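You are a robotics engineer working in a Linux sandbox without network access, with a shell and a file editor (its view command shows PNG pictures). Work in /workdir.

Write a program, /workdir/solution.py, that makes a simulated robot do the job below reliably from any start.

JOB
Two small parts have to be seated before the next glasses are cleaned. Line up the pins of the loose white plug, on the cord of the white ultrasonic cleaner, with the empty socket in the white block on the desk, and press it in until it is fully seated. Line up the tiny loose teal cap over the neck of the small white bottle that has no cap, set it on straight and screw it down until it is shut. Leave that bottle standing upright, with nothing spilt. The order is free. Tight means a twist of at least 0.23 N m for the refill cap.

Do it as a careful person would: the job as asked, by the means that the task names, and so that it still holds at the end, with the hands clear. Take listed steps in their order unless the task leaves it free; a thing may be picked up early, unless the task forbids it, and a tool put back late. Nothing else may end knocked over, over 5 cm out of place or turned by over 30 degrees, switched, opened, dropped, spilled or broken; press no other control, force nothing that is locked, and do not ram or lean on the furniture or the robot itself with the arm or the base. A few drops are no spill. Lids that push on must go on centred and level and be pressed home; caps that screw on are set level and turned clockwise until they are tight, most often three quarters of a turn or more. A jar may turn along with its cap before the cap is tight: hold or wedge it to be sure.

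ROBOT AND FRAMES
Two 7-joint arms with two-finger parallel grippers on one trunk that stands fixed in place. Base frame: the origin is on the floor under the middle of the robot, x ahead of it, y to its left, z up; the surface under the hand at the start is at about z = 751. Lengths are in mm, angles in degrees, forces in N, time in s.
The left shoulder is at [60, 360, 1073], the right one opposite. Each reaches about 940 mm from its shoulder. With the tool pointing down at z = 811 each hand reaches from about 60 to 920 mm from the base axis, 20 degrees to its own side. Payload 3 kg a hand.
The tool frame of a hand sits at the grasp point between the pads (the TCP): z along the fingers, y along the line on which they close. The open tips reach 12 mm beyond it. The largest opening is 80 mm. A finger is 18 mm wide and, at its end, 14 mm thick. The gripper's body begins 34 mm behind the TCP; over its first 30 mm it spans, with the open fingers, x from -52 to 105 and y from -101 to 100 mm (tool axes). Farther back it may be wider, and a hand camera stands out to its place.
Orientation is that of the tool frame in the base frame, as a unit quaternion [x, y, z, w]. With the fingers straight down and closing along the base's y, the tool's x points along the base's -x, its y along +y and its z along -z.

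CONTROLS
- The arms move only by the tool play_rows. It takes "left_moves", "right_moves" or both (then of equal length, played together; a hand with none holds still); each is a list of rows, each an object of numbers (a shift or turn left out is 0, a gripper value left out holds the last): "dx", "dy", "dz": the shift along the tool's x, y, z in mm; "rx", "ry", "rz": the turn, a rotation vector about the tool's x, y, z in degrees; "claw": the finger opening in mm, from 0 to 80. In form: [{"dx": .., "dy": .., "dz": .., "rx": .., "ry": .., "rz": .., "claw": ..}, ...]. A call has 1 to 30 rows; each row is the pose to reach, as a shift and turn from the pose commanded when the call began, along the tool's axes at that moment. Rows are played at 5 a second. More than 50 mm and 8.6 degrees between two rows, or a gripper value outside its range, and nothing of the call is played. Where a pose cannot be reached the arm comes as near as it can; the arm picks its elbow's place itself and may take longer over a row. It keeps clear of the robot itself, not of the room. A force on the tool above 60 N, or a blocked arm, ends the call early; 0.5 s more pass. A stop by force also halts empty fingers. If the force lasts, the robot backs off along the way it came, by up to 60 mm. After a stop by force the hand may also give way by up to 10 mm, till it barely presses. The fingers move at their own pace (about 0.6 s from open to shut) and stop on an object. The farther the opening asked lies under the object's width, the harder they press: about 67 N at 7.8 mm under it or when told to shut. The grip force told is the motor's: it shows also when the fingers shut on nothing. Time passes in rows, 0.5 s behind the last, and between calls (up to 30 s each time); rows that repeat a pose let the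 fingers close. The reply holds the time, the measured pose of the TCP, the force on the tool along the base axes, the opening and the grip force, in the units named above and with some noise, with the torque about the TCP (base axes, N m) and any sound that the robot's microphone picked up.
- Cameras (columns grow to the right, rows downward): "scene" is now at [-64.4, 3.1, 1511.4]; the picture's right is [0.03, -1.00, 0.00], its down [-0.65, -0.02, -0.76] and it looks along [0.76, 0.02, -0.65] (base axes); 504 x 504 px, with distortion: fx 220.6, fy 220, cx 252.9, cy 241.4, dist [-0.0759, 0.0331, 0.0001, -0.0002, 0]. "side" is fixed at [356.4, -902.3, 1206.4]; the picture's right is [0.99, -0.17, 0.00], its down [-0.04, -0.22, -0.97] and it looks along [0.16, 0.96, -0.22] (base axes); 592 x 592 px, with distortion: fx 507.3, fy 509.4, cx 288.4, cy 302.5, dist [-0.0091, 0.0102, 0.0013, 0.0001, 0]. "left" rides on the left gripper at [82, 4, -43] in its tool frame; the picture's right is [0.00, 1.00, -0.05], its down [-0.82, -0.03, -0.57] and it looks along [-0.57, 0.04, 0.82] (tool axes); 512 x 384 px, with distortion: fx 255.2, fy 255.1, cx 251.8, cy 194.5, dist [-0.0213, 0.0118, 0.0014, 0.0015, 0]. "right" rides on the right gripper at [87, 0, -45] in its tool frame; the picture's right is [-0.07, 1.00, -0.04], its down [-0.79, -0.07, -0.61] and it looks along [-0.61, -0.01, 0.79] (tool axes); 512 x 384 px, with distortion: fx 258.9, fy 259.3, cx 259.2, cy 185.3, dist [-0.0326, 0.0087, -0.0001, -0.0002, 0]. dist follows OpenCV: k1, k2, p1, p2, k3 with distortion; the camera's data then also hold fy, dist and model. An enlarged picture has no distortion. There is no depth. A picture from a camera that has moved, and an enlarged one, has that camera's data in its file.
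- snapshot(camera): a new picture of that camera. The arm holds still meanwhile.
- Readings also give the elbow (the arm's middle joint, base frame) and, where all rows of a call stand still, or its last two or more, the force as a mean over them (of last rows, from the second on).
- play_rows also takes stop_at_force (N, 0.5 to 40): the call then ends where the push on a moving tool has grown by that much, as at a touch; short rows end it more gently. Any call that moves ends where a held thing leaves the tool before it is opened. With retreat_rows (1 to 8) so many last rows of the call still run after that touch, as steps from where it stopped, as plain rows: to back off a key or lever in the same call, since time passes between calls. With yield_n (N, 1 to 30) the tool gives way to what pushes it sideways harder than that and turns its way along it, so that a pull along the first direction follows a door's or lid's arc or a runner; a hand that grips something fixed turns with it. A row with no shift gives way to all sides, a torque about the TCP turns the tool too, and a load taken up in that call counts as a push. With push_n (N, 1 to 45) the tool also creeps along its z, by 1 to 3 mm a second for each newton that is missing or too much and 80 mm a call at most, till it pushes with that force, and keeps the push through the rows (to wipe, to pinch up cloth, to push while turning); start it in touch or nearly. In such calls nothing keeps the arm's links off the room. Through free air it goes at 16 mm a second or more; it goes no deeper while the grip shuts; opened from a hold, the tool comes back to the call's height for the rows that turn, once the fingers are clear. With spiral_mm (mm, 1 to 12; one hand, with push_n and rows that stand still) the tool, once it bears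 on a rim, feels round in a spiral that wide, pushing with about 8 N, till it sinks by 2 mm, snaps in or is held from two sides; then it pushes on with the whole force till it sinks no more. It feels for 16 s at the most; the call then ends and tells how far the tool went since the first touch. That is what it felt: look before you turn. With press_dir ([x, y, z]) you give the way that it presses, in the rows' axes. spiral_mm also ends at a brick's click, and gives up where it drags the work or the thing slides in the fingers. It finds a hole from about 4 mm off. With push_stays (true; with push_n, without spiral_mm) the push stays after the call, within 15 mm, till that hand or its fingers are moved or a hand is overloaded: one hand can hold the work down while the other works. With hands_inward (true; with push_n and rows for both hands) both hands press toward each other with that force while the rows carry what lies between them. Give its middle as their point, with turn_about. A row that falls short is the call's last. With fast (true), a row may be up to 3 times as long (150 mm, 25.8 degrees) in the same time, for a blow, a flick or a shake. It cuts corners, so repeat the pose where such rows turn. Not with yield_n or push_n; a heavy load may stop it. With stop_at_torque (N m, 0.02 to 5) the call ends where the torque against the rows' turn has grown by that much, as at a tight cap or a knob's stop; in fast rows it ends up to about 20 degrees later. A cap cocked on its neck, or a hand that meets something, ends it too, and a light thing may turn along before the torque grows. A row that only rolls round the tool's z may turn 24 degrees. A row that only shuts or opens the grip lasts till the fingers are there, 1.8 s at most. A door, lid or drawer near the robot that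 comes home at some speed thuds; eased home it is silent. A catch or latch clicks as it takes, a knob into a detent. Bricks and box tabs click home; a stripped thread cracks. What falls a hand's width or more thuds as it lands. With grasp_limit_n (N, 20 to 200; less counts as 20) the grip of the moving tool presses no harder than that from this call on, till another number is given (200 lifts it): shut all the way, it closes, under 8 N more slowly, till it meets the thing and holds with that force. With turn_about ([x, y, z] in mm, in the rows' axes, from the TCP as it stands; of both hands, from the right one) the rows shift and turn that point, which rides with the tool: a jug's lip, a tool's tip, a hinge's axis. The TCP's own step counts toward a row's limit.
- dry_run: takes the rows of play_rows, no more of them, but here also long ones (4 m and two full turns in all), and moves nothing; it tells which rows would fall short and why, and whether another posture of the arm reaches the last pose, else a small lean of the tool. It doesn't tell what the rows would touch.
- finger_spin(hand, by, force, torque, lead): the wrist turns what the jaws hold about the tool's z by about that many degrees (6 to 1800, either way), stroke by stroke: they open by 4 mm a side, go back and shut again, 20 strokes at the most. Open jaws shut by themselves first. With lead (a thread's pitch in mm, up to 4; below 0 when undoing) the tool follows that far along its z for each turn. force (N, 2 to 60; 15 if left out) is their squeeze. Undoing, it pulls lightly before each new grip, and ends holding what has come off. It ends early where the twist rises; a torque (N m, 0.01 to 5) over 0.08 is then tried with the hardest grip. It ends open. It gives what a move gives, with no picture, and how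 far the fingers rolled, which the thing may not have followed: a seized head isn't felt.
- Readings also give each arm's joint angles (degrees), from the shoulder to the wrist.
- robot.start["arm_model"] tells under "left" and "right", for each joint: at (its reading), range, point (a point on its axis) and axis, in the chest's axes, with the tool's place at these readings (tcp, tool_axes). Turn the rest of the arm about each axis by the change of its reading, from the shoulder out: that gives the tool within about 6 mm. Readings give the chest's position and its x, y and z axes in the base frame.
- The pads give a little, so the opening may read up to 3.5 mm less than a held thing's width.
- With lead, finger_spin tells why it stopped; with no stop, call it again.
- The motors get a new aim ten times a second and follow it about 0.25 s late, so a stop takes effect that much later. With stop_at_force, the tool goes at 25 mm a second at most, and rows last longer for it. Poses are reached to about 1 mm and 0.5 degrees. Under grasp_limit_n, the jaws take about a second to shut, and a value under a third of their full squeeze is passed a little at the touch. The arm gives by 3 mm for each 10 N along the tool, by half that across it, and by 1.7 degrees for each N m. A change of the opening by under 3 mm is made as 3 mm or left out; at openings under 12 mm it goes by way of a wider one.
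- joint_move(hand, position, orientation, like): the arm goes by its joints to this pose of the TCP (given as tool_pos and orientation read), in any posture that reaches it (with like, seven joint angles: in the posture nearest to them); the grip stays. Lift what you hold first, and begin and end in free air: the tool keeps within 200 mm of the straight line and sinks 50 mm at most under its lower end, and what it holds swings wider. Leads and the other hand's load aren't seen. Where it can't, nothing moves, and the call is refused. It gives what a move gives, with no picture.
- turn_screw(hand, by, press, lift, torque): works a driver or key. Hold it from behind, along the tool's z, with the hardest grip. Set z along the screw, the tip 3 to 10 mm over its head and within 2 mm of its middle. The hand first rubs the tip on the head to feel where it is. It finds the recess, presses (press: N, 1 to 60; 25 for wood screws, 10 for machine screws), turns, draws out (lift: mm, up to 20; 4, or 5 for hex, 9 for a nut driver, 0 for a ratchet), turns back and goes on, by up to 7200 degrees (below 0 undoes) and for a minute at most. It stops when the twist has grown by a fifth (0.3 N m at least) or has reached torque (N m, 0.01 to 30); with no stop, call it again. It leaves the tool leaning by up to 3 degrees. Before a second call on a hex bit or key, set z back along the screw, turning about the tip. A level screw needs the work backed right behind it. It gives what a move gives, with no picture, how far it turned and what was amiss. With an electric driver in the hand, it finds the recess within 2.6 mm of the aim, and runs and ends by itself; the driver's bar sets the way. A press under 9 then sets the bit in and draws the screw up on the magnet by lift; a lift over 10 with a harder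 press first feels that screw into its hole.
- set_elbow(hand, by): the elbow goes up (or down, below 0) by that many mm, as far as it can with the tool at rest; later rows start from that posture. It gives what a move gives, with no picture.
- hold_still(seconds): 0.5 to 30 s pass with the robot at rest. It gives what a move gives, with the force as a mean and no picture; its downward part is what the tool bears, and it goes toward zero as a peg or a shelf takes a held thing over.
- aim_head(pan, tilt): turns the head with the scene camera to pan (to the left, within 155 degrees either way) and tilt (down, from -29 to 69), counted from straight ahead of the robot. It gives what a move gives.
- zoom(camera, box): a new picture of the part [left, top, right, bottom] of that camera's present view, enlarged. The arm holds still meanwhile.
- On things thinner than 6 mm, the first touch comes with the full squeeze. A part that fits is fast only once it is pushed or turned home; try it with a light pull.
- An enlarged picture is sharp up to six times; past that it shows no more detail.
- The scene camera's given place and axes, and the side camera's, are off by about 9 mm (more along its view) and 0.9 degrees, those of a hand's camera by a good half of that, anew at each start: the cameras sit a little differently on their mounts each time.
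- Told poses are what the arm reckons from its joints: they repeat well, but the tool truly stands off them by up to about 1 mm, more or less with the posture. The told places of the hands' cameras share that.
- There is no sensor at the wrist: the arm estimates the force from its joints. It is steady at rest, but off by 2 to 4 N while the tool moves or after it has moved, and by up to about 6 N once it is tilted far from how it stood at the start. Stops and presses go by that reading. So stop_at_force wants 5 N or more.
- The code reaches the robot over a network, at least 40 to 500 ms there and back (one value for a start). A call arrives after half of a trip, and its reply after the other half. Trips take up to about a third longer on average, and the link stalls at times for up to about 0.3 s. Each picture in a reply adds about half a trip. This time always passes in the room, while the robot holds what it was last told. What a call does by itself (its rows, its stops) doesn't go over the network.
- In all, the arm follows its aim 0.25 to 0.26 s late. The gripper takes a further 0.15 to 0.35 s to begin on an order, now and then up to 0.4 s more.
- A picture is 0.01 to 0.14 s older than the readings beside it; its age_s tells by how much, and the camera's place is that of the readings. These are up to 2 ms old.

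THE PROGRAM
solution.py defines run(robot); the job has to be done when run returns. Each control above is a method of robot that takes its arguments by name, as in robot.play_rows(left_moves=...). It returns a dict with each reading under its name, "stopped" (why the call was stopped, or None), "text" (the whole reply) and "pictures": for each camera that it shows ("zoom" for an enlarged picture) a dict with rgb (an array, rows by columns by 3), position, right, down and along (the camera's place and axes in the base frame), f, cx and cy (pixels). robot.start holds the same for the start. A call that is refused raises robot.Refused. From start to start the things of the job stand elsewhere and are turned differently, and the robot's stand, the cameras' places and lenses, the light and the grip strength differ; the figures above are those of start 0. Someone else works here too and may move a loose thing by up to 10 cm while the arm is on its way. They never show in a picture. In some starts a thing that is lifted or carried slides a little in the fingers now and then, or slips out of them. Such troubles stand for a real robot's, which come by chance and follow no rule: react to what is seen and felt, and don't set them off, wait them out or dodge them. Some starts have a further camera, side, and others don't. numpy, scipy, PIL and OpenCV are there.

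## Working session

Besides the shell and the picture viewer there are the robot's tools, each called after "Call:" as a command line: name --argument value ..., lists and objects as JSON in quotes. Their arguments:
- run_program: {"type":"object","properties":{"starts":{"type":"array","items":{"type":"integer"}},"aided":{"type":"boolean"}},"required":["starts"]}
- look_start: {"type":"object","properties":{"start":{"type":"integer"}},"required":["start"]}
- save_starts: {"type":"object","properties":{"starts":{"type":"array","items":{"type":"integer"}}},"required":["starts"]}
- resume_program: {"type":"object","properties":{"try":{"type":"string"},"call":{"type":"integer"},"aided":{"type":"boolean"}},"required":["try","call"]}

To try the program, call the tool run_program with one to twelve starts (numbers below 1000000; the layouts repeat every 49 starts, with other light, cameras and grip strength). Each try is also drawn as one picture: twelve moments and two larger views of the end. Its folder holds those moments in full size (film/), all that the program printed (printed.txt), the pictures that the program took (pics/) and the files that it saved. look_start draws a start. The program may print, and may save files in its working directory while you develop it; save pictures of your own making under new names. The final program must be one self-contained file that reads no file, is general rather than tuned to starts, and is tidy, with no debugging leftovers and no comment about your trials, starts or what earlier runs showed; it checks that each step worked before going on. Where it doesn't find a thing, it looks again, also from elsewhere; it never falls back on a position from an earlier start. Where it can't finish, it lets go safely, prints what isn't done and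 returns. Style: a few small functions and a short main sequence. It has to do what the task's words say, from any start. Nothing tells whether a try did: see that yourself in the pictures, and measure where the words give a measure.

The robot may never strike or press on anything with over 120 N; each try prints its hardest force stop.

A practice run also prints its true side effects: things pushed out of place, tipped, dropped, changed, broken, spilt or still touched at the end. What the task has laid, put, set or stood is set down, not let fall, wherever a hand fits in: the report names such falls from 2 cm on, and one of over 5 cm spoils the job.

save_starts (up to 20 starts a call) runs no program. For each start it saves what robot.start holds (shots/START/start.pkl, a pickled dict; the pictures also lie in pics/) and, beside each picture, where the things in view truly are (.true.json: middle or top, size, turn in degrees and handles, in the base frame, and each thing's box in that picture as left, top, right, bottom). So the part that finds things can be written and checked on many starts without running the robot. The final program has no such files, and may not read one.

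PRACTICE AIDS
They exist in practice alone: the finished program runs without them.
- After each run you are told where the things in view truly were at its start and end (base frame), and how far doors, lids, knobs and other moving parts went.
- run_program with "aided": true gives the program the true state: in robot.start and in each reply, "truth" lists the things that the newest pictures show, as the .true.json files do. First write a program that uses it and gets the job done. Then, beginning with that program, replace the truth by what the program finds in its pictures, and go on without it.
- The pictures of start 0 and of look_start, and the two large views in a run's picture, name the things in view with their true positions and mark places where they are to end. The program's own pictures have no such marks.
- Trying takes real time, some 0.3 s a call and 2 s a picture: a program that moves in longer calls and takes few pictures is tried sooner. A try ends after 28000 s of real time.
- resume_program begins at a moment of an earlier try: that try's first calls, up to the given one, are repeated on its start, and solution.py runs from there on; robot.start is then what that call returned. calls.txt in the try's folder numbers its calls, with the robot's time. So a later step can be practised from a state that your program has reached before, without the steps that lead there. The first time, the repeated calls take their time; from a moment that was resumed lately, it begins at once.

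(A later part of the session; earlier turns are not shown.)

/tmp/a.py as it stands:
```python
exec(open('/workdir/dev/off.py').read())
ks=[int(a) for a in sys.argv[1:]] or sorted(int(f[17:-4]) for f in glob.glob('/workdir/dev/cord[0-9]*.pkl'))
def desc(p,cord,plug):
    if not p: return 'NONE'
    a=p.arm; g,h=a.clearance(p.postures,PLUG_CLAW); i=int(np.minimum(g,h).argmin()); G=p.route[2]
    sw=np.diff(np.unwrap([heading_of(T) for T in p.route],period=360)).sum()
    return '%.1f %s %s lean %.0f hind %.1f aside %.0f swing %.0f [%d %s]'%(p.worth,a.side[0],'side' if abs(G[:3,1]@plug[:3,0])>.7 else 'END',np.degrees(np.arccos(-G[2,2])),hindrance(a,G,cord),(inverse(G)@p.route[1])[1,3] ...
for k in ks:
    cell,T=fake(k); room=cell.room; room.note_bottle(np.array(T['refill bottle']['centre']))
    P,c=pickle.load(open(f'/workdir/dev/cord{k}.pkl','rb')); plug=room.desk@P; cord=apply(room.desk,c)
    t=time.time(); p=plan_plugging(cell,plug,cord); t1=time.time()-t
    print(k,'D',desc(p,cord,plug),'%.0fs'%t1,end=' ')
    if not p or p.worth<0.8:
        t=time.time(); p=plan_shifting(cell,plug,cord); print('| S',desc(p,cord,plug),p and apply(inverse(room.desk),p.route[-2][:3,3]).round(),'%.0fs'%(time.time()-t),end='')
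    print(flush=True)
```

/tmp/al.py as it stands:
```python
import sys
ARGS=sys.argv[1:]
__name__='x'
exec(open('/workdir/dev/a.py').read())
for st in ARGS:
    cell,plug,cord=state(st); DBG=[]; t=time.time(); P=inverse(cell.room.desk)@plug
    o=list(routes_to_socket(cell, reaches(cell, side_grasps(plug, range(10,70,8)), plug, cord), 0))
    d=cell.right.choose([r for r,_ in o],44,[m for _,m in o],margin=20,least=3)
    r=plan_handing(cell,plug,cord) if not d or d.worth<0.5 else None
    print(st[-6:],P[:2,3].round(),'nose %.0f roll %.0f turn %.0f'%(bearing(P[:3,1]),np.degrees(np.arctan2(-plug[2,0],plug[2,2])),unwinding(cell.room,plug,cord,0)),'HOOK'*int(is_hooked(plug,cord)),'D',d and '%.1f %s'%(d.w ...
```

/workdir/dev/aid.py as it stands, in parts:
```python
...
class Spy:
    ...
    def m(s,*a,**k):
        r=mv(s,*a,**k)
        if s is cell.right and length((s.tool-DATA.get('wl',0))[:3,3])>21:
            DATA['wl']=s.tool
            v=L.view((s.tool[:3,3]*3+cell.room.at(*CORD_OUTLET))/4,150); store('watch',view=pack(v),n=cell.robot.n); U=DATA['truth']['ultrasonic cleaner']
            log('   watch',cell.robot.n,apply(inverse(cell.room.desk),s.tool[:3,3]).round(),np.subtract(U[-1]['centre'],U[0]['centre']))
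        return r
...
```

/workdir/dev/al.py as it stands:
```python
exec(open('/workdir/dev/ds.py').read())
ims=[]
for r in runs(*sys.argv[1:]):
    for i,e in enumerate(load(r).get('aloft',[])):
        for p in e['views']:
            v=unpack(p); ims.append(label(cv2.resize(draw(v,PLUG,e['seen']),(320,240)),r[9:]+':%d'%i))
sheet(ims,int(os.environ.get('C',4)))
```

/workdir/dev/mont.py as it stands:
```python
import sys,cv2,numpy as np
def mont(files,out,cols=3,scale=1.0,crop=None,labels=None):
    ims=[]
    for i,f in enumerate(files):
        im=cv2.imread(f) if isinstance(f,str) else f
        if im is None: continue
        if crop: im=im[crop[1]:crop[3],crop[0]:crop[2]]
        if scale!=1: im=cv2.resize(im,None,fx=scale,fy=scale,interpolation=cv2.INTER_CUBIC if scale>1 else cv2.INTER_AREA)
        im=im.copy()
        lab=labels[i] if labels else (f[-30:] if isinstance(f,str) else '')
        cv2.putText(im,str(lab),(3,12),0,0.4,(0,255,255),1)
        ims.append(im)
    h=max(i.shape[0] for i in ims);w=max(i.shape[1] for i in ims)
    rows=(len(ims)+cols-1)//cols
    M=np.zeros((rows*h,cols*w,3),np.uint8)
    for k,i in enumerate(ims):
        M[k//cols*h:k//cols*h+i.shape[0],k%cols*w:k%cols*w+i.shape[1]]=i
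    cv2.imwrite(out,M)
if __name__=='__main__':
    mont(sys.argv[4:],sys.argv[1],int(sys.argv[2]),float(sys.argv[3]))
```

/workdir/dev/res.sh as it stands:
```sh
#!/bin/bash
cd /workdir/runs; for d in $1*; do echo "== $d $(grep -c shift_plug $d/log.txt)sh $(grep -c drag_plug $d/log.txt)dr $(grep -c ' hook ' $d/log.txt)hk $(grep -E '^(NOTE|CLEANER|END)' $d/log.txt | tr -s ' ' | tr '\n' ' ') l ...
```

Call:
run_program --starts '[450,458,478,441,473,480,486,485,474,459]' --aided true

```text
start 450: the program ran to its end; ended at 343 s after 212 calls; force stops 0; side effects: none; picture: runs/086_start450/film.png
truly, at the start (base frame, mm): ultrasonic cleaner plug middle [730.0, -91.0, 775.0], turned -150.0 degrees; socket middle [972.0, -150.0, 834.0], turned -88.0 degrees; refill bottle middle [457.0, 129.0, 806.0], turned 178.0 degrees; cleaner start button middle [712.0, 175.0, 838.0], slid to -0.0 (shut 0.0, open 2.0); cleaner lid middle [771.0, 237.0, 847.0], turned to -0.0 degrees (shut 0.0, open 98.0)
truly, at the end (base frame, mm): ultrasonic cleaner plug middle [958.0, -151.0, 834.0], turned -88.0 degrees; socket middle [972.0, -150.0, 834.0], turned -88.0 degrees; refill bottle middle [457.0, 129.0, 806.0], turned 178.0 degrees
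truly, parts that move: cleaner start button slides from 0 (shut) to 2 (open) mm: -0 at the start, -0 to -0 on the way, -0 at the end; cleaner lid turns from 0 (shut) to 98 (open) degrees: -0 at the start, -0 to -0 on the way, -0 at the end; reading glasses left temple turns from 84 (shut) to 0 (open) degrees: 0 at the start, 0 to 0 on the way, 0 at the end; desk lamp switch slides from 0 (shut) to 2 (open) mm: -0 at the start, -0 to -0 on the way, -0 at the end; reading glasses right temple turns from 88 (shut) to 0 (open) degrees: 0 at the start, 0 to 0 on the way, 0 at the end; top pedestal drawer slides from 0 (shut) to 455 (open) mm: 0 at the start, 0 to 0 on the way, 0 at the end

start 458: the program ran to its end; ended at 349 s after 222 calls; force stops 0; side effects: none; picture: runs/086_start458/film.png
truly, at the start (base frame, mm): ultrasonic cleaner plug middle [697.0, 7.0, 763.0], turned 102.0 degrees; socket middle [919.0, -172.0, 820.0], turned -91.0 degrees; refill bottle middle [505.0, 48.0, 792.0], turned 152.0 degrees; keyboard middle [916.0, 139.0, 1030.0], turned -90.0 degrees; cleaner start button middle [676.0, 166.0, 824.0], slid to -0.0 (shut 0.0, open 2.0); cleaner lid middle [738.0, 226.0, 834.0], turned to -0.0 degrees (shut 0.0, open 98.0); ultrasonic cleaner middle [727.0, 226.0, 783.0], turned -91.0 degrees
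truly, at the end (base frame, mm): ultrasonic cleaner plug middle [906.0, -171.0, 820.0], turned -91.0 degrees; socket middle [919.0, -172.0, 820.0], turned -91.0 degrees; refill bottle middle [505.0, 48.0, 792.0], turned 152.0 degrees; measuring jug middle [502.0, 658.0, 813.0], turned -38.0 degrees; refill cap middle [666.0, 534.0, 841.0], turned -137.0 degrees
truly, parts that move: cleaner start button slides from 0 (shut) to 2 (open) mm: -0 at the start, -0 to -0 on the way, -0 at the end; cleaner lid turns from 0 (shut) to 98 (open) degrees: -0 at the start, -0 to -0 on the way, -0 at the end; reading glasses left temple turns from 84 (shut) to 0 (open) degrees: 0 at the start, 0 to 0 on the way, 0 at the end; desk lamp switch slides from 0 (shut) to 2 (open) mm: -0 at the start, -0 to -0 on the way, -0 at the end; reading glasses right temple turns from 88 (shut) to 0 (open) degrees: 0 at the start, 0 to 0 on the way, 0 at the end; top pedestal drawer slides from 0 (shut) to 455 (open) mm: 0 at the start, 0 to 0 on the way, 0 at the end; computer power button slides from 0 (shut) to 2 (open) mm: -0 at the start, -0 to -0 on the way, -0 at the end

start 478: the program ran to its end; ended at 636 s after 382 calls; force stops 0; side effects: none; picture: runs/086_start478/film.png
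truly, at the start (base frame, mm): ultrasonic cleaner plug middle [580.0, 34.0, 760.0], turned -104.0 degrees; socket middle [825.0, -130.0, 819.0], turned -86.0 degrees; refill bottle middle [426.0, 176.0, 791.0], turned 172.0 degrees; cleaner lid middle [614.0, 252.0, 832.0], turned to -0.0 degrees (shut 0.0, open 98.0); cleaner start button middle [556.0, 188.0, 823.0], slid to -0.0 (shut 0.0, open 2.0); keyboard middle [797.0, 194.0, 1027.0], turned -84.0 degrees; ultrasonic cleaner middle [603.0, 251.0, 781.0], turned -86.0 degrees; refill cap middle [535.0, 534.0, 840.0], turned -61.0 degrees; ultrasonic cleaner cord middle [590.0, 60.0, 778.0]; computer mouse middle [1009.0, 56.0, 1035.0], turned -45.0 degrees; empty refill bottle middle [535.0, 534.0, 792.0], turned -61.0 degrees
truly, at the end (base frame, mm): ultrasonic cleaner plug middle [812.0, -131.0, 819.0], turned -86.0 degrees; socket middle [825.0, -130.0, 819.0], turned -86.0 degrees; refill bottle middle [426.0, 176.0, 791.0], turned 172.0 degrees; refill cap middle [535.0, 534.0, 840.0], turned -61.0 degrees; measuring jug middle [337.0, 615.0, 811.0], turned -77.0 degrees; empty refill bottle middle [535.0, 534.0, 792.0], turned -61.0 degrees
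truly, parts that move: cleaner lid turns from 0 (shut) to 98 (open) degrees: -0 at the start, -0 to -0 on the way, -0 at the end; cleaner start button slides from 0 (shut) to 2 (open) mm: -0 at the start, -0 to -0 on the way, -0 at the end; reading glasses left temple turns from 84 (shut) to 0 (open) degrees: 0 at the start, 0 to 0 on the way, 0 at the end; desk lamp switch slides from 0 (shut) to 2 (open) mm: -0 at the start, -0 to -0 on the way, -0 at the end; reading glasses right temple turns from 88 (shut) to 0 (open) degrees: 0 at the start, 0 to 0 on the way, 0 at the end; monitor screen turns from 0 (shut) to 15 (open) degrees: -0 at the start, -0 to -0 on the way, -0 at the end; top pedestal drawer slides from 0 (shut) to 455 (open) mm: 0 at the start, 0 to 0 on the way, 0 at the end; computer power button slides from 0 (shut) to 2 (open) mm: -0 at the start, -0 to -0 on the way, -0 at the end
plug_in, try 1: the fingers missed what they should take

start 441: the program ran to its end; ended at 467 s after 242 calls; force stops 0; side effects: none; picture: runs/086_start441/film.png
truly, at the start (base frame, mm): ultrasonic cleaner plug middle [588.0, -31.0, 773.0], turned -137.0 degrees; socket middle [845.0, -198.0, 831.0], turned -86.0 degrees; refill bottle middle [306.0, 183.0, 803.0], turned 168.0 degrees; keyboard middle [834.0, 110.0, 1041.0], turned -95.0 degrees; cleaner lid middle [633.0, 183.0, 845.0], turned to -0.0 degrees (shut 0.0, open 98.0); cleaner start button middle [576.0, 119.0, 835.0], slid to -0.0 (shut 0.0, open 2.0); ultrasonic cleaner middle [622.0, 183.0, 794.0], turned -86.0 degrees; ultrasonic cleaner cord middle [653.0, -9.0, 803.0]; refill cap middle [555.0, 468.0, 852.0], turned -111.0 degrees; refill cap middle [455.0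, -96.0, 759.0], turned -89.0 degrees; lens brush middle [687.0, 353.0, 759.0], turned -26.0 degrees; empty refill bottle middle [555.0, 468.0, 805.0], turned -111.0 degrees; computer power button middle [935.0, 266.0, 898.0], slid to -0.0 (shut 0.0, open 2.0); reading glasses middle [771.0, 93.0, 776.0], turned -78.0 degrees; monitor screen middle [906.0, 523.0, 1259.0], turned to -0.0 degrees (shut 0.0, open 15.0); reading glasses right temple middle [846.0, 177.0, 775.0], turned to 0.0 degrees (shut 88.0, open 0.0)
truly, at the end (base frame, mm): ultrasonic cleaner plug middle [831.0, -199.0, 831.0], turned -88.0 degrees; socket middle [845.0, -198.0, 831.0], turned -86.0 degrees; refill bottle middle [306.0, 183.0, 803.0], turned 168.0 degrees; refill cap middle [555.0, 468.0, 852.0], turned -111.0 degrees; measuring jug middle [382.0, 492.0, 824.0], turned -65.0 degrees; empty refill bottle middle [555.0, 468.0, 805.0], turned -111.0 degrees
truly, parts that move: cleaner lid turns from 0 (shut) to 98 (open) degrees: -0 at the start, -0 to -0 on the way, -0 at the end; cleaner start button slides from 0 (shut) to 2 (open) mm: -0 at the start, -0 to -0 on the way, -0 at the end; computer power button slides from 0 (shut) to 2 (open) mm: -0 at the start, -0 to -0 on the way, -0 at the end; monitor screen turns from 0 (shut) to 15 (open) degrees: -0 at the start, -0 to -0 on the way, -0 at the end; reading glasses right temple turns from 88 (shut) to 0 (open) degrees: 0 at the start, 0 to 0 on the way, 0 at the end; reading glasses left temple turns from 84 (shut) to 0 (open) degrees: 0 at the start, 0 to 0 on the way, 0 at the end; top pedestal drawer slides from 0 (shut) to 455 (open) mm: 0 at the start, 0 to 0 on the way, 0 at the end

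start 473: the program ran to its end; ended at 564 s after 298 calls; force stops 0; side effects: none; picture: runs/086_start473/film.png
truly, at the start (base frame, mm): ultrasonic cleaner plug middle [704.0, -14.0, 774.0], turned -155.0 degrees; socket middle [951.0, -277.0, 837.0], turned -96.0 degrees; refill bottle middle [553.0, 68.0, 809.0], turned -103.0 degrees; cleaner lid middle [803.0, 134.0, 850.0], turned to -0.0 degrees (shut 0.0, open 98.0); cleaner start button middle [736.0, 80.0, 841.0], slid to -0.0 (shut 0.0, open 2.0); refill cap middle [777.0, 437.0, 858.0], turned -81.0 degrees; ultrasonic cleaner middle [792.0, 135.0, 799.0], turned -96.0 degrees; keyboard middle [979.0, 37.0, 1046.0], turned -91.0 degrees; refill cap middle [590.0, -137.0, 764.0], turned -72.0 degrees; empty refill bottle middle [777.0, 437.0, 810.0], turned -81.0 degrees; ultrasonic cleaner cord middle [764.0, -30.0, 824.0]; lens brush middle [850.0, 306.0, 764.0], turned -40.0 degrees
truly, at the end (base frame, mm): ultrasonic cleaner plug middle [703.0, 25.0, 774.0], turned -157.0 degrees; socket middle [951.0, -277.0, 837.0], turned -96.0 degrees; refill bottle middle [553.0, 68.0, 809.0], turned -103.0 degrees; measuring jug middle [619.0, 561.0, 829.0], turned -139.0 degrees
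truly, parts that move: cleaner lid turns from 0 (shut) to 98 (open) degrees: -0 at the start, -0 to -0 on the way, -0 at the end; cleaner start button slides from 0 (shut) to 2 (open) mm: -0 at the start, -0 to -0 on the way, -0 at the end; reading glasses left temple turns from 84 (shut) to 0 (open) degrees: 0 at the start, 0 to 0 on the way, 0 at the end; desk lamp switch slides from 0 (shut) to 2 (open) mm: -0 at the start, -0 to -0 on the way, -0 at the end; reading glasses right temple turns from 88 (shut) to 0 (open) degrees: 0 at the start, 0 to 0 on the way, 0 at the end; computer power button slides from 0 (shut) to 2 (open) mm: -0 at the start, -0 to -0 on the way, -0 at the end; monitor screen turns from 0 (shut) to 15 (open) degrees: -0 at the start, -0 to -0 on the way, -0 at the end; top pedestal drawer slides from 0 (shut) to 455 (open) mm: 0 at the start, 0 to 0 on the way, 0 at the end
plug_in, try 1: the fingers missed what they should take
plug_in, try 2: what the hand carried slipped out or got caught
plug_in, try 3: the plug is no longer where it was seen

start 480: the program ran to its end; ended at 463 s after 278 calls; force stops 0; side effects: none; picture: runs/086_start480/film.png
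truly, at the start (base frame, mm): ultrasonic cleaner plug middle [809.0, -27.0, 769.0], turned -153.0 degrees; socket middle [968.0, -255.0, 831.0], turned -94.0 degrees; refill bottle middle [471.0, 142.0, 803.0], turned -128.0 degrees; cleaner start button middle [747.0, 97.0, 835.0], slid to -0.0 (shut 0.0, open 2.0); cleaner lid middle [812.0, 153.0, 844.0], turned to -0.0 degrees (shut 0.0, open 98.0); keyboard middle [986.0, 69.0, 1040.0], turned -92.0 degrees; ultrasonic cleaner middle [801.0, 153.0, 794.0], turned -94.0 degrees; refill cap middle [772.0, 469.0, 852.0], turned -113.0 degrees
truly, at the end (base frame, mm): ultrasonic cleaner plug middle [954.0, -254.0, 831.0], turned -94.0 degrees; socket middle [968.0, -255.0, 831.0], turned -94.0 degrees; refill bottle middle [471.0, 142.0, 803.0], turned -128.0 degrees
truly, parts that move: cleaner start button slides from 0 (shut) to 2 (open) mm: -0 at the start, -0 to -0 on the way, -0 at the end; cleaner lid turns from 0 (shut) to 98 (open) degrees: -0 at the start, -0 to -0 on the way, -0 at the end; reading glasses left temple turns from 84 (shut) to 0 (open) degrees: 0 at the start, 0 to 0 on the way, 0 at the end; desk lamp switch slides from 0 (shut) to 2 (open) mm: -0 at the start, -0 to -0 on the way, -0 at the end; reading glasses right temple turns from 88 (shut) to 0 (open) degrees: 0 at the start, 0 to 0 on the way, 0 at the end; top pedestal drawer slides from 0 (shut) to 455 (open) mm: 0 at the start, 0 to 0 on the way, 0 at the end; computer power button slides from 0 (shut) to 2 (open) mm: -0 at the start, -0 to -0 on the way, -0 at the end; monitor power button slides from 0 (shut) to 2 (open) mm: -0 at the start, -0 to -0 on the way, -0 at the end

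start 486: the program ran to its end; ended at 604 s after 326 calls; force stops 0; side effects: none; picture: runs/086_start486/film.png
truly, at the start (base frame, mm): ultrasonic cleaner plug middle [832.0, -95.0, 760.0], turned 71.0 degrees; socket middle [829.0, -243.0, 819.0], turned -87.0 degrees; refill bottle middle [404.0, 141.0, 791.0], turned 60.0 degrees; keyboard middle [813.0, 52.0, 1028.0], turned -86.0 degrees; monitor power button middle [900.0, 261.0, 1114.0], slid to -0.0 (shut 0.0, open 2.0); cleaner lid middle [625.0, 143.0, 832.0], turned to -0.0 degrees (shut 0.0, open 98.0); cleaner start button middle [566.0, 80.0, 823.0], slid to -0.0 (shut 0.0, open 2.0); ultrasonic cleaner middle [614.0, 143.0, 781.0], turned -87.0 degrees; refill cap middle [454.0, -149.0, 746.0], turned -80.0 degrees; refill cap middle [543.0, 452.0, 840.0], turned -33.0 degrees
truly, at the end (base frame, mm): ultrasonic cleaner plug middle [815.0, -243.0, 819.0], turned -88.0 degrees; socket middle [829.0, -243.0, 819.0], turned -87.0 degrees; refill bottle middle [404.0, 141.0, 791.0], turned 60.0 degrees; refill cap middle [543.0, 452.0, 840.0], turned -33.0 degrees; measuring jug middle [391.0, 518.0, 811.0], turned -87.0 degrees; empty refill bottle middle [543.0, 453.0, 792.0], turned -33.0 degrees
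truly, parts that move: monitor power button slides from 0 (shut) to 2 (open) mm: -0 at the start, -0 to -0 on the way, -0 at the end; cleaner lid turns from 0 (shut) to 98 (open) degrees: -0 at the start, -0 to -0 on the way, -0 at the end; cleaner start button slides from 0 (shut) to 2 (open) mm: -0 at the start, -0 to -0 on the way, -0 at the end; reading glasses left temple turns from 84 (shut) to 0 (open) degrees: 0 at the start, 0 to 0 on the way, 0 at the end; desk lamp switch slides from 0 (shut) to 2 (open) mm: -0 at the start, -0 to -0 on the way, -0 at the end; reading glasses right temple turns from 88 (shut) to 0 (open) degrees: 0 at the start, 0 to 0 on the way, 0 at the end; monitor screen turns from 0 (shut) to 15 (open) degrees: -0 at the start, -0 to -0 on the way, -0 at the end; computer power button slides from 0 (shut) to 2 (open) mm: -0 at the start, -0 to -0 on the way, -0 at the end
plug_in, try 1: the hand met something on its way
plug_in, try 2: the hand met something on its way

start 485: the program ran to its end; ended at 562 s after 297 calls; force stops 0; side effects: none; picture: runs/086_start485/film.png
truly, at the start (base frame, mm): ultrasonic cleaner plug middle [767.0, 27.0, 777.0], turned -173.0 degrees; socket middle [785.0, -112.0, 835.0], turned -92.0 degrees; refill bottle middle [436.0, 122.0, 807.0], turned -174.0 degrees; cleaner lid middle [613.0, 289.0, 848.0], turned to -0.0 degrees (shut 0.0, open 98.0); keyboard middle [808.0, 238.0, 1044.0], turned -92.0 degrees; cleaner start button middle [549.0, 232.0, 839.0], slid to -0.0 (shut 0.0, open 2.0); ultrasonic cleaner middle [602.0, 290.0, 797.0], turned -92.0 degrees; refill cap middle [569.0, 594.0, 856.0], turned -37.0 degrees; ultrasonic cleaner cord middle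 [673.0, 84.0, 814.0]; empty refill bottle middle [569.0, 594.0, 808.0], turned -37.0 degrees; refill cap middle [398.0, 18.0, 762.0], turned -70.0 degrees; lens brush middle [692.0, 528.0, 762.0], turned -55.0 degrees; reading glasses middle [747.0, 186.0, 777.0], turned -84.0 degrees; computer mouse middle [970.0, 67.0, 1051.0], turned -148.0 degrees
truly, at the end (base frame, mm): ultrasonic cleaner plug middle [233.0, 292.0, 572.0], turned -131.0 degrees; socket middle [785.0, -112.0, 835.0], turned -92.0 degrees; refill bottle middle [436.0, 122.0, 807.0], turned -174.0 degrees; cleaner start button middle [469.0, 413.0, 839.0], slid to -0.0 (shut 0.0, open 2.0); cleaner lid middle [537.0, 360.0, 848.0], turned to -0.0 degrees (shut 0.0, open 98.0); refill cap middle [569.0, 594.0, 856.0], turned -37.0 degrees; measuring jug middle [410.0, 682.0, 827.0], turned -92.0 degrees; ultrasonic cleaner middle [535.0, 370.0, 798.0], turned -173.0 degrees; empty refill bottle middle [569.0, 594.0, 808.0], turned -37.0 degrees
truly, parts that move: cleaner lid turns from 0 (shut) to 98 (open) degrees: -0 at the start, -0 to -0 on the way, -0 at the end; cleaner start button slides from 0 (shut) to 2 (open) mm: -0 at the start, -0 to -0 on the way, -0 at the end; reading glasses left temple turns from 84 (shut) to 0 (open) degrees: 0 at the start, 0 to 0 on the way, 0 at the end; reading glasses right temple turns from 88 (shut) to 0 (open) degrees: 0 at the start, 0 to 0 on the way, 0 at the end; desk lamp switch slides from 0 (shut) to 2 (open) mm: -0 at the start, -0 to -0 on the way, -0 at the end; top pedestal drawer slides from 0 (shut) to 455 (open) mm: 0 at the start, 0 to 0 on the way, 0 at the end; computer power button slides from 0 (shut) to 2 (open) mm: -0 at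 the start, -0 to -0 on the way, -0 at the end; middle pedestal drawer slides from 0 (shut) to 455 (open) mm: 0 at the start, 0 to 0 on the way, 0 at the end
plug_in, try 1: the plug is no longer where it was seen
plug_in, try 2: the plug has slid in the fingers
plug_in, try 3: the arm met something on its way

start 474: the program ran to its end; ended at 457 s after 294 calls; force stops 0; side effects: none; picture: runs/086_start474/film.png
truly, at the start (base frame, mm): ultrasonic cleaner plug middle [868.0, 45.0, 763.0], turned -113.0 degrees; socket middle [830.0, -145.0, 820.0], turned -90.0 degrees; refill bottle middle [387.0, 273.0, 792.0], turned 150.0 degrees; keyboard middle [826.0, 180.0, 1029.0], turned -88.0 degrees; cleaner lid middle [647.0, 251.0, 833.0], turned to -0.0 degrees (shut 0.0, open 98.0); cleaner start button middle [585.0, 191.0, 824.0], slid to -0.0 (shut 0.0, open 2.0); ultrasonic cleaner middle [636.0, 251.0, 783.0], turned -90.0 degrees; refill cap middle [447.0, -33.0, 748.0], turned -123.0 degrees; refill cap middle [591.0, 544.0, 841.0], turned -145.0 degrees
truly, at the end (base frame, mm): ultrasonic cleaner plug middle [816.0, -145.0, 820.0], turned -91.0 degrees; socket middle [830.0, -145.0, 820.0], turned -90.0 degrees; refill bottle middle [387.0, 273.0, 792.0], turned 150.0 degrees; refill cap middle [591.0, 544.0, 841.0], turned -145.0 degrees
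truly, parts that move: cleaner lid turns from 0 (shut) to 98 (open) degrees: -0 at the start, -0 to -0 on the way, -0 at the end; cleaner start button slides from 0 (shut) to 2 (open) mm: -0 at the start, -0 to -0 on the way, -0 at the end; reading glasses left temple turns from 84 (shut) to 0 (open) degrees: 0 at the start, 0 to 0 on the way, 0 at the end; desk lamp switch slides from 0 (shut) to 2 (open) mm: -0 at the start, -0 to -0 on the way, -0 at the end; reading glasses right temple turns from 88 (shut) to 0 (open) degrees: 0 at the start, 0 to 0 on the way, 0 at the end; top pedestal drawer slides from 0 (shut) to 455 (open) mm: 0 at the start, 0 to 0 on the way, 0 at the end; computer power button slides from 0 (shut) to 2 (open) mm: -0 at the start, -0 to -0 on the way, -0 at the end

start 459: the program ran to its end; ended at 372 s after 220 calls; force stops 0; side effects: none; picture: runs/086_start459/film.png
truly, at the start (base frame, mm): ultrasonic cleaner plug middle [631.0, 20.0, 764.0], turned -33.0 degrees; socket middle [796.0, -62.0, 822.0], turned -87.0 degrees; refill bottle middle [342.0, 104.0, 794.0], turned -75.0 degrees; keyboard middle [779.0, 270.0, 1032.0], turned -81.0 degrees; cleaner start button middle [529.0, 258.0, 826.0], slid to -0.0 (shut 0.0, open 2.0); cleaner lid middle [587.0, 322.0, 836.0], turned to -0.0 degrees (shut 0.0, open 98.0); ultrasonic cleaner middle [576.0, 321.0, 785.0], turned -87.0 degrees; refill cap middle [419.0, 27.0, 750.0], turned -114.0 degrees
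truly, at the end (base frame, mm): ultrasonic cleaner plug middle [782.0, -62.0, 822.0], turned -88.0 degrees; socket middle [796.0, -62.0, 822.0], turned -87.0 degrees; refill bottle middle [342.0, 104.0, 794.0], turned -75.0 degrees; refill cap middle [507.0, 623.0, 843.0], turned -91.0 degrees; empty refill bottle middle [507.0, 623.0, 796.0], turned -91.0 degrees
truly, parts that move: cleaner start button slides from 0 (shut) to 2 (open) mm: -0 at the start, -0 to -0 on the way, -0 at the end; cleaner lid turns from 0 (shut) to 98 (open) degrees: -0 at the start, -0 to -0 on the way, -0 at the end; reading glasses left temple turns from 84 (shut) to 0 (open) degrees: 0 at the start, 0 to 0 on the way, 0 at the end; desk lamp switch slides from 0 (shut) to 2 (open) mm: -0 at the start, -0 to -0 on the way, -0 at the end; reading glasses right temple turns from 88 (shut) to 0 (open) degrees: 0 at the start, 0 to 0 on the way, 0 at the end; computer power button slides from 0 (shut) to 2 (open) mm: -0 at the start, -0 to -0 on the way, -0 at the end; top pedestal drawer slides from 0 (shut) to 455 (open) mm: 0 at the start, 0 to 0 on the way, 0 at the end
```

```bash
cd /workdir; dev/res.sh 086; grep -vE "press |touch|spot_plug|measure" runs/086_start485/log.txt | cut -c1-200; cat dev/s3.py
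```

```text
== 086_start441 1sh 0dr 0hk CLEANER moved [0. 0. 0.] END 462.9  leant: thud:0
== 086_start450 0sh 0dr 0hk CLEANER moved [0. 0. 0.] END 340.1  leant: thud:0
== 086_start458 0sh 0dr 0hk CLEANER moved [0. 0. 0.] END 346.3  leant: thud:0
== 086_start459 0sh 0dr 0hk CLEANER moved [ 10. -63. 0.] END 368.8  leant: thud:0
== 086_start473 2sh 0dr 0hk CLEANER moved [1. 2. 0.] END 560.7  leant: thud:0
TROUBLE plug_in the fingers missed what they should take 
TROUBLE plug_in what the hand carried slipped out or got caught 
TROUBLE plug_in the plug is no longer where it was seen 
== 086_start474 0sh 1dr 0hk CLEANER moved [-9. -4. 0.] END 453.8  leant: thud:0
== 086_start478 1sh 0dr 0hk CLEANER moved [0. 0. 0.] END 632.7  leant: thud:0
TROUBLE plug_in the fingers missed what they should take 
== 086_start480 0sh 1dr 0hk CLEANER moved [ -9. -38. 0.] END 460.3  leant: thud:0
== 086_start485 1sh 1dr 0hk CLEANER moved [-67. 80. 1.] END 558.7  leant: thud:1
TROUBLE plug_in the plug is no longer where it was seen 
TROUBLE plug_in the plug has slid in the fingers 
TROUBLE plug_in the arm met something on its way 
== 086_start486 0sh 3dr 0hk CLEANER moved [-6. -8. 0.] END 600.5  leant: thud:0
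TROUBLE plug_in the hand met something on its way 
TROUBLE plug_in the hand met something on its way 
#63 survey  socket [ 783.6 -111.8  835.2] yaw -92.0 [ 1.9 -0.2  3.6  0.   0.5 -0.1] [ 1.6 -1.6  0.3  0.1  0.1 -0.2] [ 2.7  3.  -7.4  0.2  0.4  0.2] n=11 (8s)
#66 find_bottle [433.61 121.9  755.24] | False  
#67 socket_is_empty True  
#103 fit_plug [766.2  24.5 786.4] z[ 0.07 -0.26  0.96] h8 share 0.91 n4 sc 106 (7s)
#103 find_plug [766.2  24.5 786.4] z[ 0.07 -0.26  0.96] h8 | arr(120, 3)  (21s)
#108 plan_plugging  NONE 
#108 plan_handing Plan(-9.23 h) [514.3  47.5 998. ] z[-0.21 -0.98  0.  ] h-102 {END l48 r48 h7.8 a4 w-110} hold 2.6 (6s)
#108 plan_shifting Plan(-3.91 right [  27.   39.   -1.  109.  -21.   -6. -135.] [542.2  42.7 842.3] z[ 0.14 -0.65 -0.75] h-50) {END l37 r36 h3.2 a0 w-58} 
  confirm plug 0.92 [ 0.12 -0.67  0.67] [ 0.91  2.33 -0.22]
  confirm plug 0.4 [3.23 2.21 0.31] [ 4.97 -2.61  2.9 ]
#126 shift_plug FAILED the plug is no longer where it was seen
TROUBLE plug_in the plug is no longer where it was seen 
#135 find_bottle [433.62 121.91 755.24] | False  
#136 socket_is_empty True  
#173 fit_plug [772.5   7.  779.3] z[ 0.03 -0.7   0.71] h1 share 0.87 n4 sc 106 (6s)
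#173 find_plug [772.5   7.  779.3] z[ 0.03 -0.7   0.71] h1 | arr(120, 3)  (20s)
#178 plan_plugging  NONE 
#178 plan_handing   
#178 plan_shifting  NONE 
#178 plan_dragging Plan(1.61 right [ 17.  33.  14. 117.   1.  -9. -13.] [491.3  36.1 901.1] z[ 0.62 -0.19 -0.77] h163)  
#195 drag_plug   
#228 fit_plug [575.1 -60.2 779.3] z[-0.64 -0.27  0.72] h-78 share 0.96 n4 sc 104 
#228 find_plug [575.1 -60.2 779.3] z[-0.64 -0.27  0.72] h-78 | arr(120, 3)  (17s)
#233 plan_plugging  NONE 
#233 plan_handing Plan(1.57 h) [514.3  47.5 998. ] z[-0.21 -0.98  0.  ] h-102 {side l24 r-5 h0.0 a0 w-131} hold 2.6 (16s)
  confirm plug 0.96 [ 0.14 -0.92 -0.25] [1.57 3.85 0.26]
  confirm plug 0.77 [ 1.87 -0.52  1.33] [5.16 4.51 1.02]
  aloft 0.89 [-0.7   1.2  -0.24] [-1.34  2.08  0.19] (array([-0.15, -0.24,  0.75]), 89, 87)
  aloft 0.86 [-0.44  1.18 -0.67] [-1.08  2.39  0.22] (array([-0.28, -0.65,  0.55]), 89, 87)
  aloft 0.37 [ 0.83 -0.85  3.49] [-2.2   3.32 -2.  ] (array([15.27,  2.04, -1.57]), 92, 83)
#286 hand_over FAILED the plug has slid in the fingers
TROUBLE plug_in the plug has slid in the fingers 
#290 find_bottle FAILED the arm met something on its way
TROUBLE plug_in the arm met something on its way 
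CLEANER moved [-67.  80.   1.]
END 558.7
# s3.py RUN...: one line per plug move, and top views of each state
exec(open('/workdir/dev/ds.py').read())
import re
ims=[]; N=8
def top(P,c):
    im=np.full((230,200,3),40,np.uint8); im[-1]=im[:,-1]=128
    px=lambda p:np.c_[(320-p[:,1])/2,(80-p[:,0])/2].astype(np.int32)
    for n in ('cleaner','block','glasses','shelf'): cv2.rectangle(im,*map(tuple,px(np.array(Room().boxes[n]))),(90,90,90))
    for j,part in sorted(enumerate(PLUG),key=lambda a:apply(P,a[1])[:,2].mean()): cv2.fillConvexPoly(im,cv2.convexHull(px(apply(P,part))),(255,255,255) if j<2 else (200,100,255))
    for i in np.argsort(c[:,2]): cv2.circle(im,tuple(px(c)[i]),1,cv2.applyColorMap(np.uint8([[min(255,max(0,c[i,2]*2+30))]]),cv2.COLORMAP_JET)[0,0].tolist(),-1)
    return im
for r in runs(*sys.argv[1:]):
    if not os.path.exists(f"/workdir/runs/{r}/data.pkl"): continue
    D=load(r); out=r+':'; L=open(f'/workdir/runs/{r}/long.txt').read().split('\n'); gap=''
    for l in L:
        m=re.search(r' gap ([\d.]+) ',l)
        if m: gap=m[1]
        for pat,fmt in ((r'#(\d+) fit_plug .*z\[.* (\S+) *\].*share (\S+)','\n  #{} z{} fit {}'),(r'plan_(pl|sh|st|d|h)\w+ Plan\((\S+) (\w)',' {}({}{})'),(r'plan_.*(\{.*\})','{}'),(r'heard: (snap|thud)',' *{}*'),(r'in hand (\S+)',' h{}'),(r'aloft (\S+)',' a{}'),(r'confirm plug (\S+)',' c{}'),(r'TROUBLE \S+ (.{0,24})',' !{} g'+gap),(r'(shift|drag|insert|press)_plug  ',' {}'),(r'^  (touch|spiral|in) ([-\d.]+) ',' {}{}'),(r'CLEANER moved (.*)','\n  cleaner {}'),(r'^(Traceback|REFUSED)',' {}'),(r'^NOTE (.*)',' {}')):
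            m=re.search(pat,l)
            if m: out+=fmt.format(*m.groups())
        m=re.search(r'unwinding (\S+)\.\d+ off (\S+) score (\S+)',l)
        if m and ' turn ' not in out.split('\n')[-1]: out+=' turn {} off {} sc {}'.format(*m.groups())
    print(out)
    row=[label(top(inverse(D['desk'])@e['plug'],apply(inverse(D['desk']),e['r'])),r[9:]+':%d'%i) for i,e in enumerate(D.get("cord",[])) if "plug" in e][:int(os.environ.get("N",8))]
    ims+=row+[np.zeros((2,2),np.uint8)]*0
sheet(ims,N)
```

View /workdir/runs/086_start485/film.png

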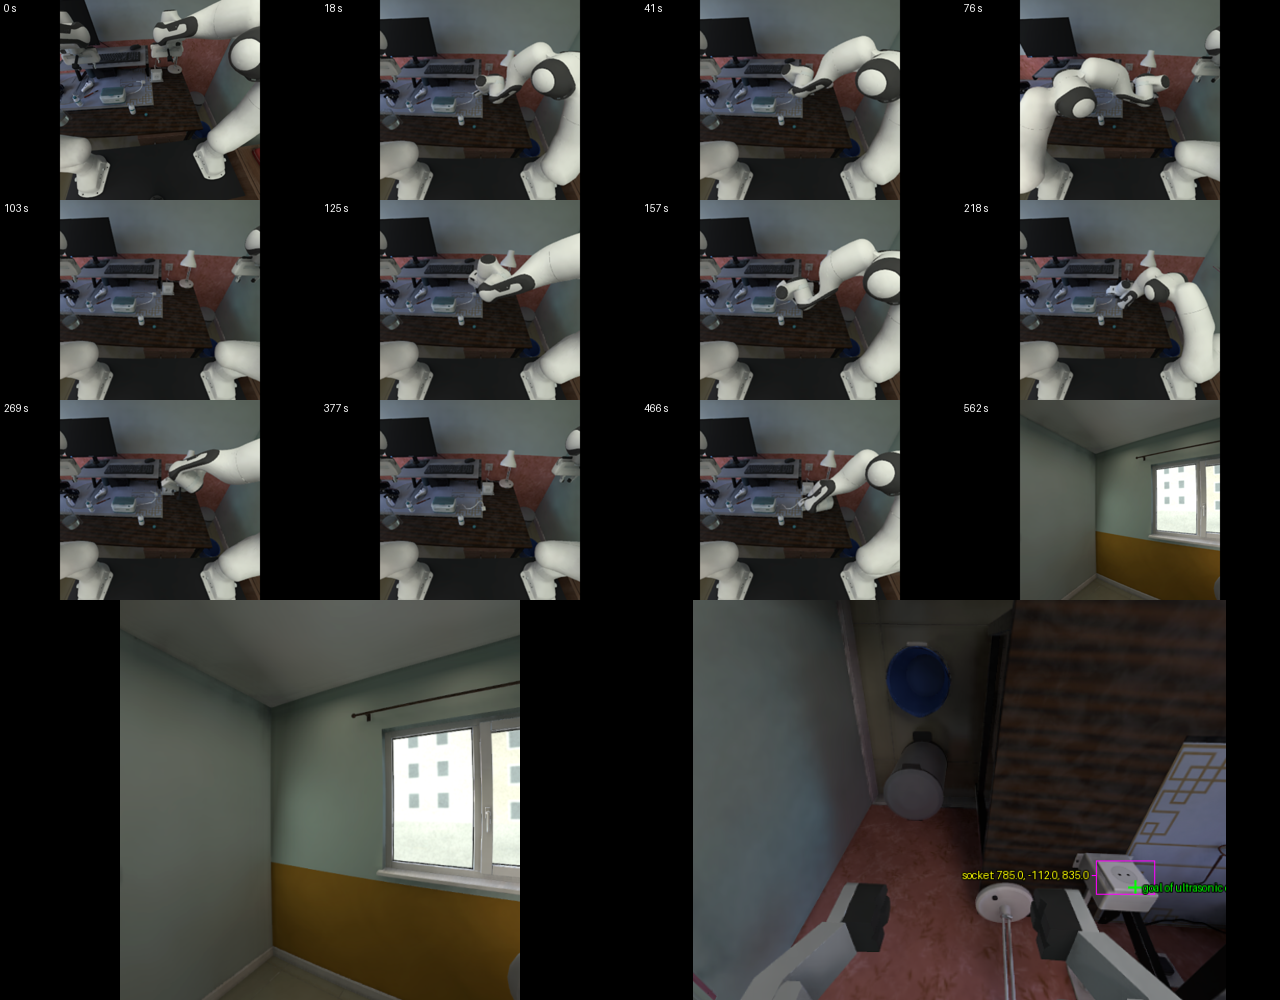

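```bash
cd /workdir && awk '/#27[2-9] |#28[0-9] |#29[0-9] /' runs/086_start485/long.txt | cut -c1-260; C=6 python dev/al.py 086_start485 086_start459 086_start480
```

```text
   #272 play_ l 522.6 [526.7, 108.7, 995.6] F [1.9, 0.8, 0.6] Tz 0.19 0.38 gap 38.5 0.1 [ -3.  21.   8. 126.  83.  94. -42.]  
   #273 play_ l 524.1 [527.0, 108.5, 995.4] F [2.1, 0.1, 1.3] Tz 0.11 0.38 gap 38.5 0.1 [ -3.  21.   8. 126.  82.  94. -42.]  
   #274 play_ l 525.6 [526.3, 108.6, 994.3] F [1.1, 1.0, 1.3] Tz 0.29 0.41 gap 38.5 0.0 [ -3.  21.   8. 126.  83.  94. -42.]  
   #275 zoom left
   #276 zoom right
   #277 play_ l 529.2 [519.5, 77.3, 997.1] F [1.5, 1.3, 1.9] Tz 0.2 0.39 gap 38.5 0.1 [ -1.  21.  10. 127.  86.  92. -43.] {'stop_at_force': 12} 
   #278 play_ l 530.3 [519.6, 77.6, 995.9] F [1.8, 1.1, 1.9] Tz 0.2 0.41 gap 38.5 0.1 [ -1.  21.  10. 127.  86.  92. -43.]  
   #279 play_ l 531.8 [519.4, 77.7, 996.9] F [1.3, 2.5, 2.5] Tz 0.35 0.31 gap 38.5 0.0 [ -1.  20.  10. 127.  86.  91. -42.]  
   #280 play_ l 533.2 [519.6, 77.9, 996.9] F [2.2, 1.7, 1.3] Tz 0.23 0.31 gap 38.5 0.0 [ -1.  20.  10. 127.  86.  91. -42.]  
   #281 play_ l 534.7 [519.9, 77.1, 996.4] F [-0.1, 1.8, 2.0] Tz 0.56 0.27 gap 38.5 0.1 [ -1.  21.  10. 127.  86.  92. -43.]  
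   #282 play_ l 536.1 [520.2, 77.3, 996.9] F [0.3, 1.6, 3.7] Tz 0.55 0.4 gap 23.0 22.1 [ -1.  21.  10. 127.  86.  92. -43.]  
   #283 play_ r 537.6 [515.5, 40.1, 997.7] F [1.8, 0.3, 2.4] Tz 0.49 0.32 gap 56.2 0.0 [-15.  29.  41. 124.  95.  71. -47.]  
   #284 play_ r 540.1 [528.0, -58.3, 988.8] F [1.8, 0.3, 2.2] Tz 0.42 0.43 gap 56.2 0.0 [-23.  26.  36. 128.  87.  80. -46.]  
   #285 zoom left
   #286 zoom right
#286 hand_over FAILED the plug has slid in the fingers
   #287 joint l 543.5 [487.2, 127.1, 1075.9] F [-0.3, -1.4, -2.0] Tz 0.2 0.48 gap 4.0 22.3 [ -0.  -3.   8. 132.  64.  81. -34.]  
   #288 joint l 545.2 [466.8, 244.9, 1109.3] F [2.0, -3.1, -2.7] Tz 0.07 0.54 gap 4.0 22.0 [ -6. -18.   6. 134.  37.  80. -25.]  
   #289 joint l 547.5 [442.1, 368.0, 1150.0] F [-0.4, -0.6, -1.6] Tz 0.06 0.48 gap 3.6 22.1 [ -6. -28.  -3. 135.  15.  81. -16.]  
   #290 joint l 549.0 [425.0, 418.8, 1174.2] F [0.3, 0.3, 2.0] Tz -0.01 0.46 gap 0.0 15.1 [ -8. -32.  -4. 134.   7.  82. -16.]  ['heard: thud', 'stopped (left hand): the held thing left the tool; the commanded pose is now the measured one']
#290 find_bottle FAILED the arm met something on its way
   #291 joint l 550.3 [399.9, 479.2, 1200.3] F [2.3, -2.1, -0.3] Tz -0.1 0.33 gap 0.0 15.4 [-10. -36.  -7. 134.  -4.  82. -16.]  
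   #292 joint r 552.8 [479.4, -116.2, 1058.2] F [2.1, 0.8, 1.6] Tz -0.02 0.37 gap 56.2 0.0 [-21.  -4.  30. 137.  74.  79. -24.]  
   #293 joint r 555.3 [472.3, -223.6, 1116.0] F [1.9, 0.5, 0.4] Tz -0.03 0.29 gap 56.2 0.1 [-12. -13.  11. 131.  46.  87. -17.]  
   #294 joint r 557.0 [449.6, -361.2, 1158.3] F [1.2, 0.2, 0.1] Tz 0.03 0.16 gap 56.2 0.0 [-10. -24.  -1. 130.  20.  87. -20.]  
   #295 joint r 558.7 [399.9, -479.5, 1200.2] F [0.5, 0.4, -0.2] Tz 0.06 0.01 gap 56.2 0.1 [-10. -36.  -7. 134.  -4.  82. -15.]  
   #296 zoom scene
   #297 aim_head 
```

View /tmp/m.png

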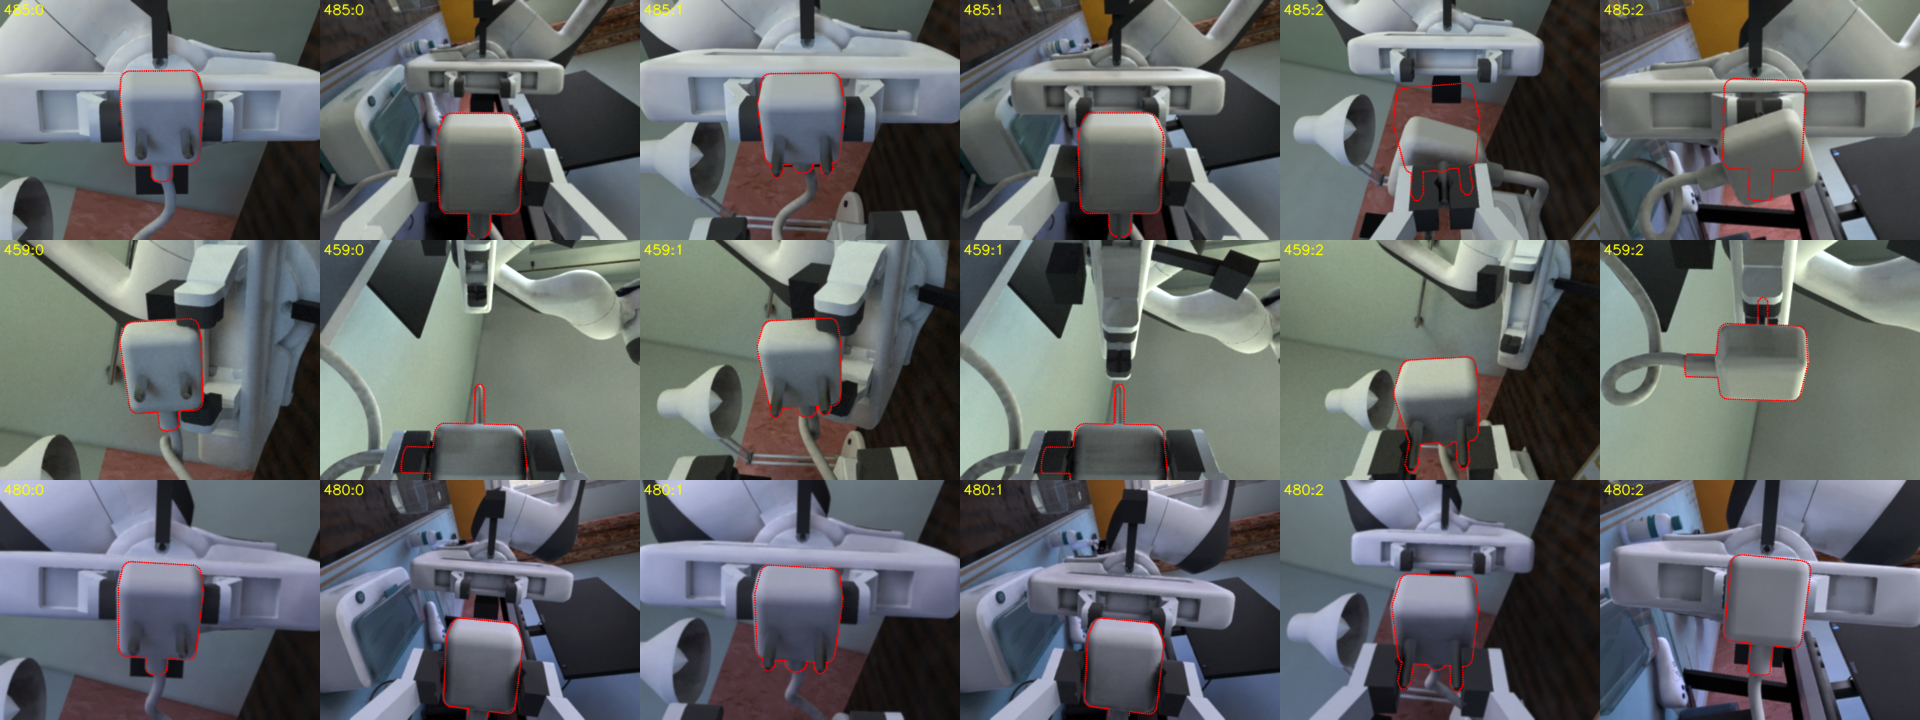

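```bash
cd /workdir && python dev/s3.py 086_start459 086_start473 086_start480 086_start478 086_start486; cp /tmp/m.png /tmp/m1.png; cat dev/last.py; python dev/last.py 086_start459 086_start473 086_start480 086_start478 086_start450 086_start458; python - <<'E'
import cv2,numpy as np
a=cv2.imread('/tmp/m1.png'); b=cv2.imread('/tmp/m.png'); print(a.shape,b.shape)
b=cv2.resize(b,(a.shape[1],b.shape[0]*a.shape[1]//b.shape[1]),interpolation=cv2.INTER_AREA); cv2.imwrite('/tmp/m.png',np.vstack([a,b]))
E
```

```text
086_start459:
  #94 z0.95 fit 0.94 h(-0.53h){END l30 r-24 h0.0 a0 w116} c0.97 c0.9 a0.82 a0.79 a0.86 c0.94 c0.93 h0.95 touch11.8 in9.7 insert touch13.3 *snap* press
  cleaner [ 10. -63.   0.]
086_start473:
  #87 z0.71 fit 0.93 h(-6.30h){sideH l55 r18 h3.1 a0 w114} sh(-4.21r){side l55 r18 h3.1 a0 w20} c0.9 c0.9 !the fingers missed what  g58.0
  #155 z0.73 fit 0.96 pl(-6.25r){sideH l63 r46 h0.0 a0 w115} h(-1.11h){ENDH l30 r48 h0.0 a-0 w-113} c0.95 c0.9 !what the hand carried sl g56.3
  #228 z0.71 fit 0.95 h(-7.09h){sideH l45 r8 h5.9 a-0 w114} sh(-6.11r){side l55 r18 h4.3 a0 w19}
  #266 z0.71 fit 0.98 h(-6.48h){sideH l55 r10 h5.4 a0 w111} sh(-5.68r){side l55 r18 h4.0 a0 w19} c0.93 c0.44 !the plug is no longer wh g52.4
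  cleaner [1. 2. 0.]
086_start480:
  #87 z0.76 fit 0.91 d(1.30r) drag
  #142 z0.71 fit 0.88 h(-0.64h){side^H l25 r10 h0.0 a-0 w-174} c0.93 c0.9 a0.87 a0.81 a0.77 c0.96 c0.9 h0.95 touch17.1 spiral5.9 in5.9 insert touch12.9 *snap* press
  cleaner [ -9. -38.   0.]
086_start478:
  #93 z0.88 fit 0.93 h(-1.16h){END l30 r12 h0.4 a0 w-172} c0.88 c0.9 !the fingers missed what  g55.6
  #166 z0.88 fit 0.92 h(-3.80h){END^H l32 r12 h0.6 a0 w17} sh(-1.37l){END l56 r48 h0.0 a0 w-2} c0.91 c0.87 shift
  #239 z0.69 fit 0.89 h(1.19h){END l27 r-36 h0.0 a0 w178} c0.87 c0.86 a0.96 a0.94 a0.75 c0.97 c0.96 h0.94 touch6.4 in6.4 insert touch13.1 *snap* press
  cleaner [0. 0. 0.]
086_start486:
  #87 z0.88 fit 0.85 d(0.50r) !the hand met something o g31.6
  #140 z0.88 fit 0.82 d(-0.01r) !the hand met something o g31.6
  #193 z0.88 fit 0.84 d(0.35r) drag
  #250 z0.86 fit 0.92 pl(1.87r){side l6 r1 h0.0 a0 w-62} c0.97 c0.99 h0.89 touch18.1 spiral2.6 in2.6 insert touch13.1 *snap* press
  cleaner [-6. -8.  0.]
import sys,glob,cv2; sys.path.insert(0,'/workdir/dev')
from mont import mont
run,n,cols,scale=sys.argv[1],int(sys.argv[2]),int(sys.argv[3]),float(sys.argv[4])
fs=[f for d in sorted(glob.glob('/workdir/runs/%s*'%run)) for f in sorted(glob.glob(d+'/pics/*zoom.png'))[-n:]]
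mont([cv2.imread(f)[::-1,::-1] if len(sys.argv)>5 else cv2.imread(f) for f in fs],'/tmp/m.png',cols,scale,labels=[f.split('/')[-3][9:]+' '+f[-12:-9] for f in fs])
(460, 1600, 3) (460, 1600, 3)Traceback (most recent call last):
  File "/workdir/dev/last.py", line 3, in <module>
    run,n,cols,scale=sys.argv[1],int(sys.argv[2]),int(sys.argv[3]),float(sys.argv[4])
                                 ~~~^^^^^^^^^^^^^
ValueError: invalid literal for int() with base 10: '086_start473'
```

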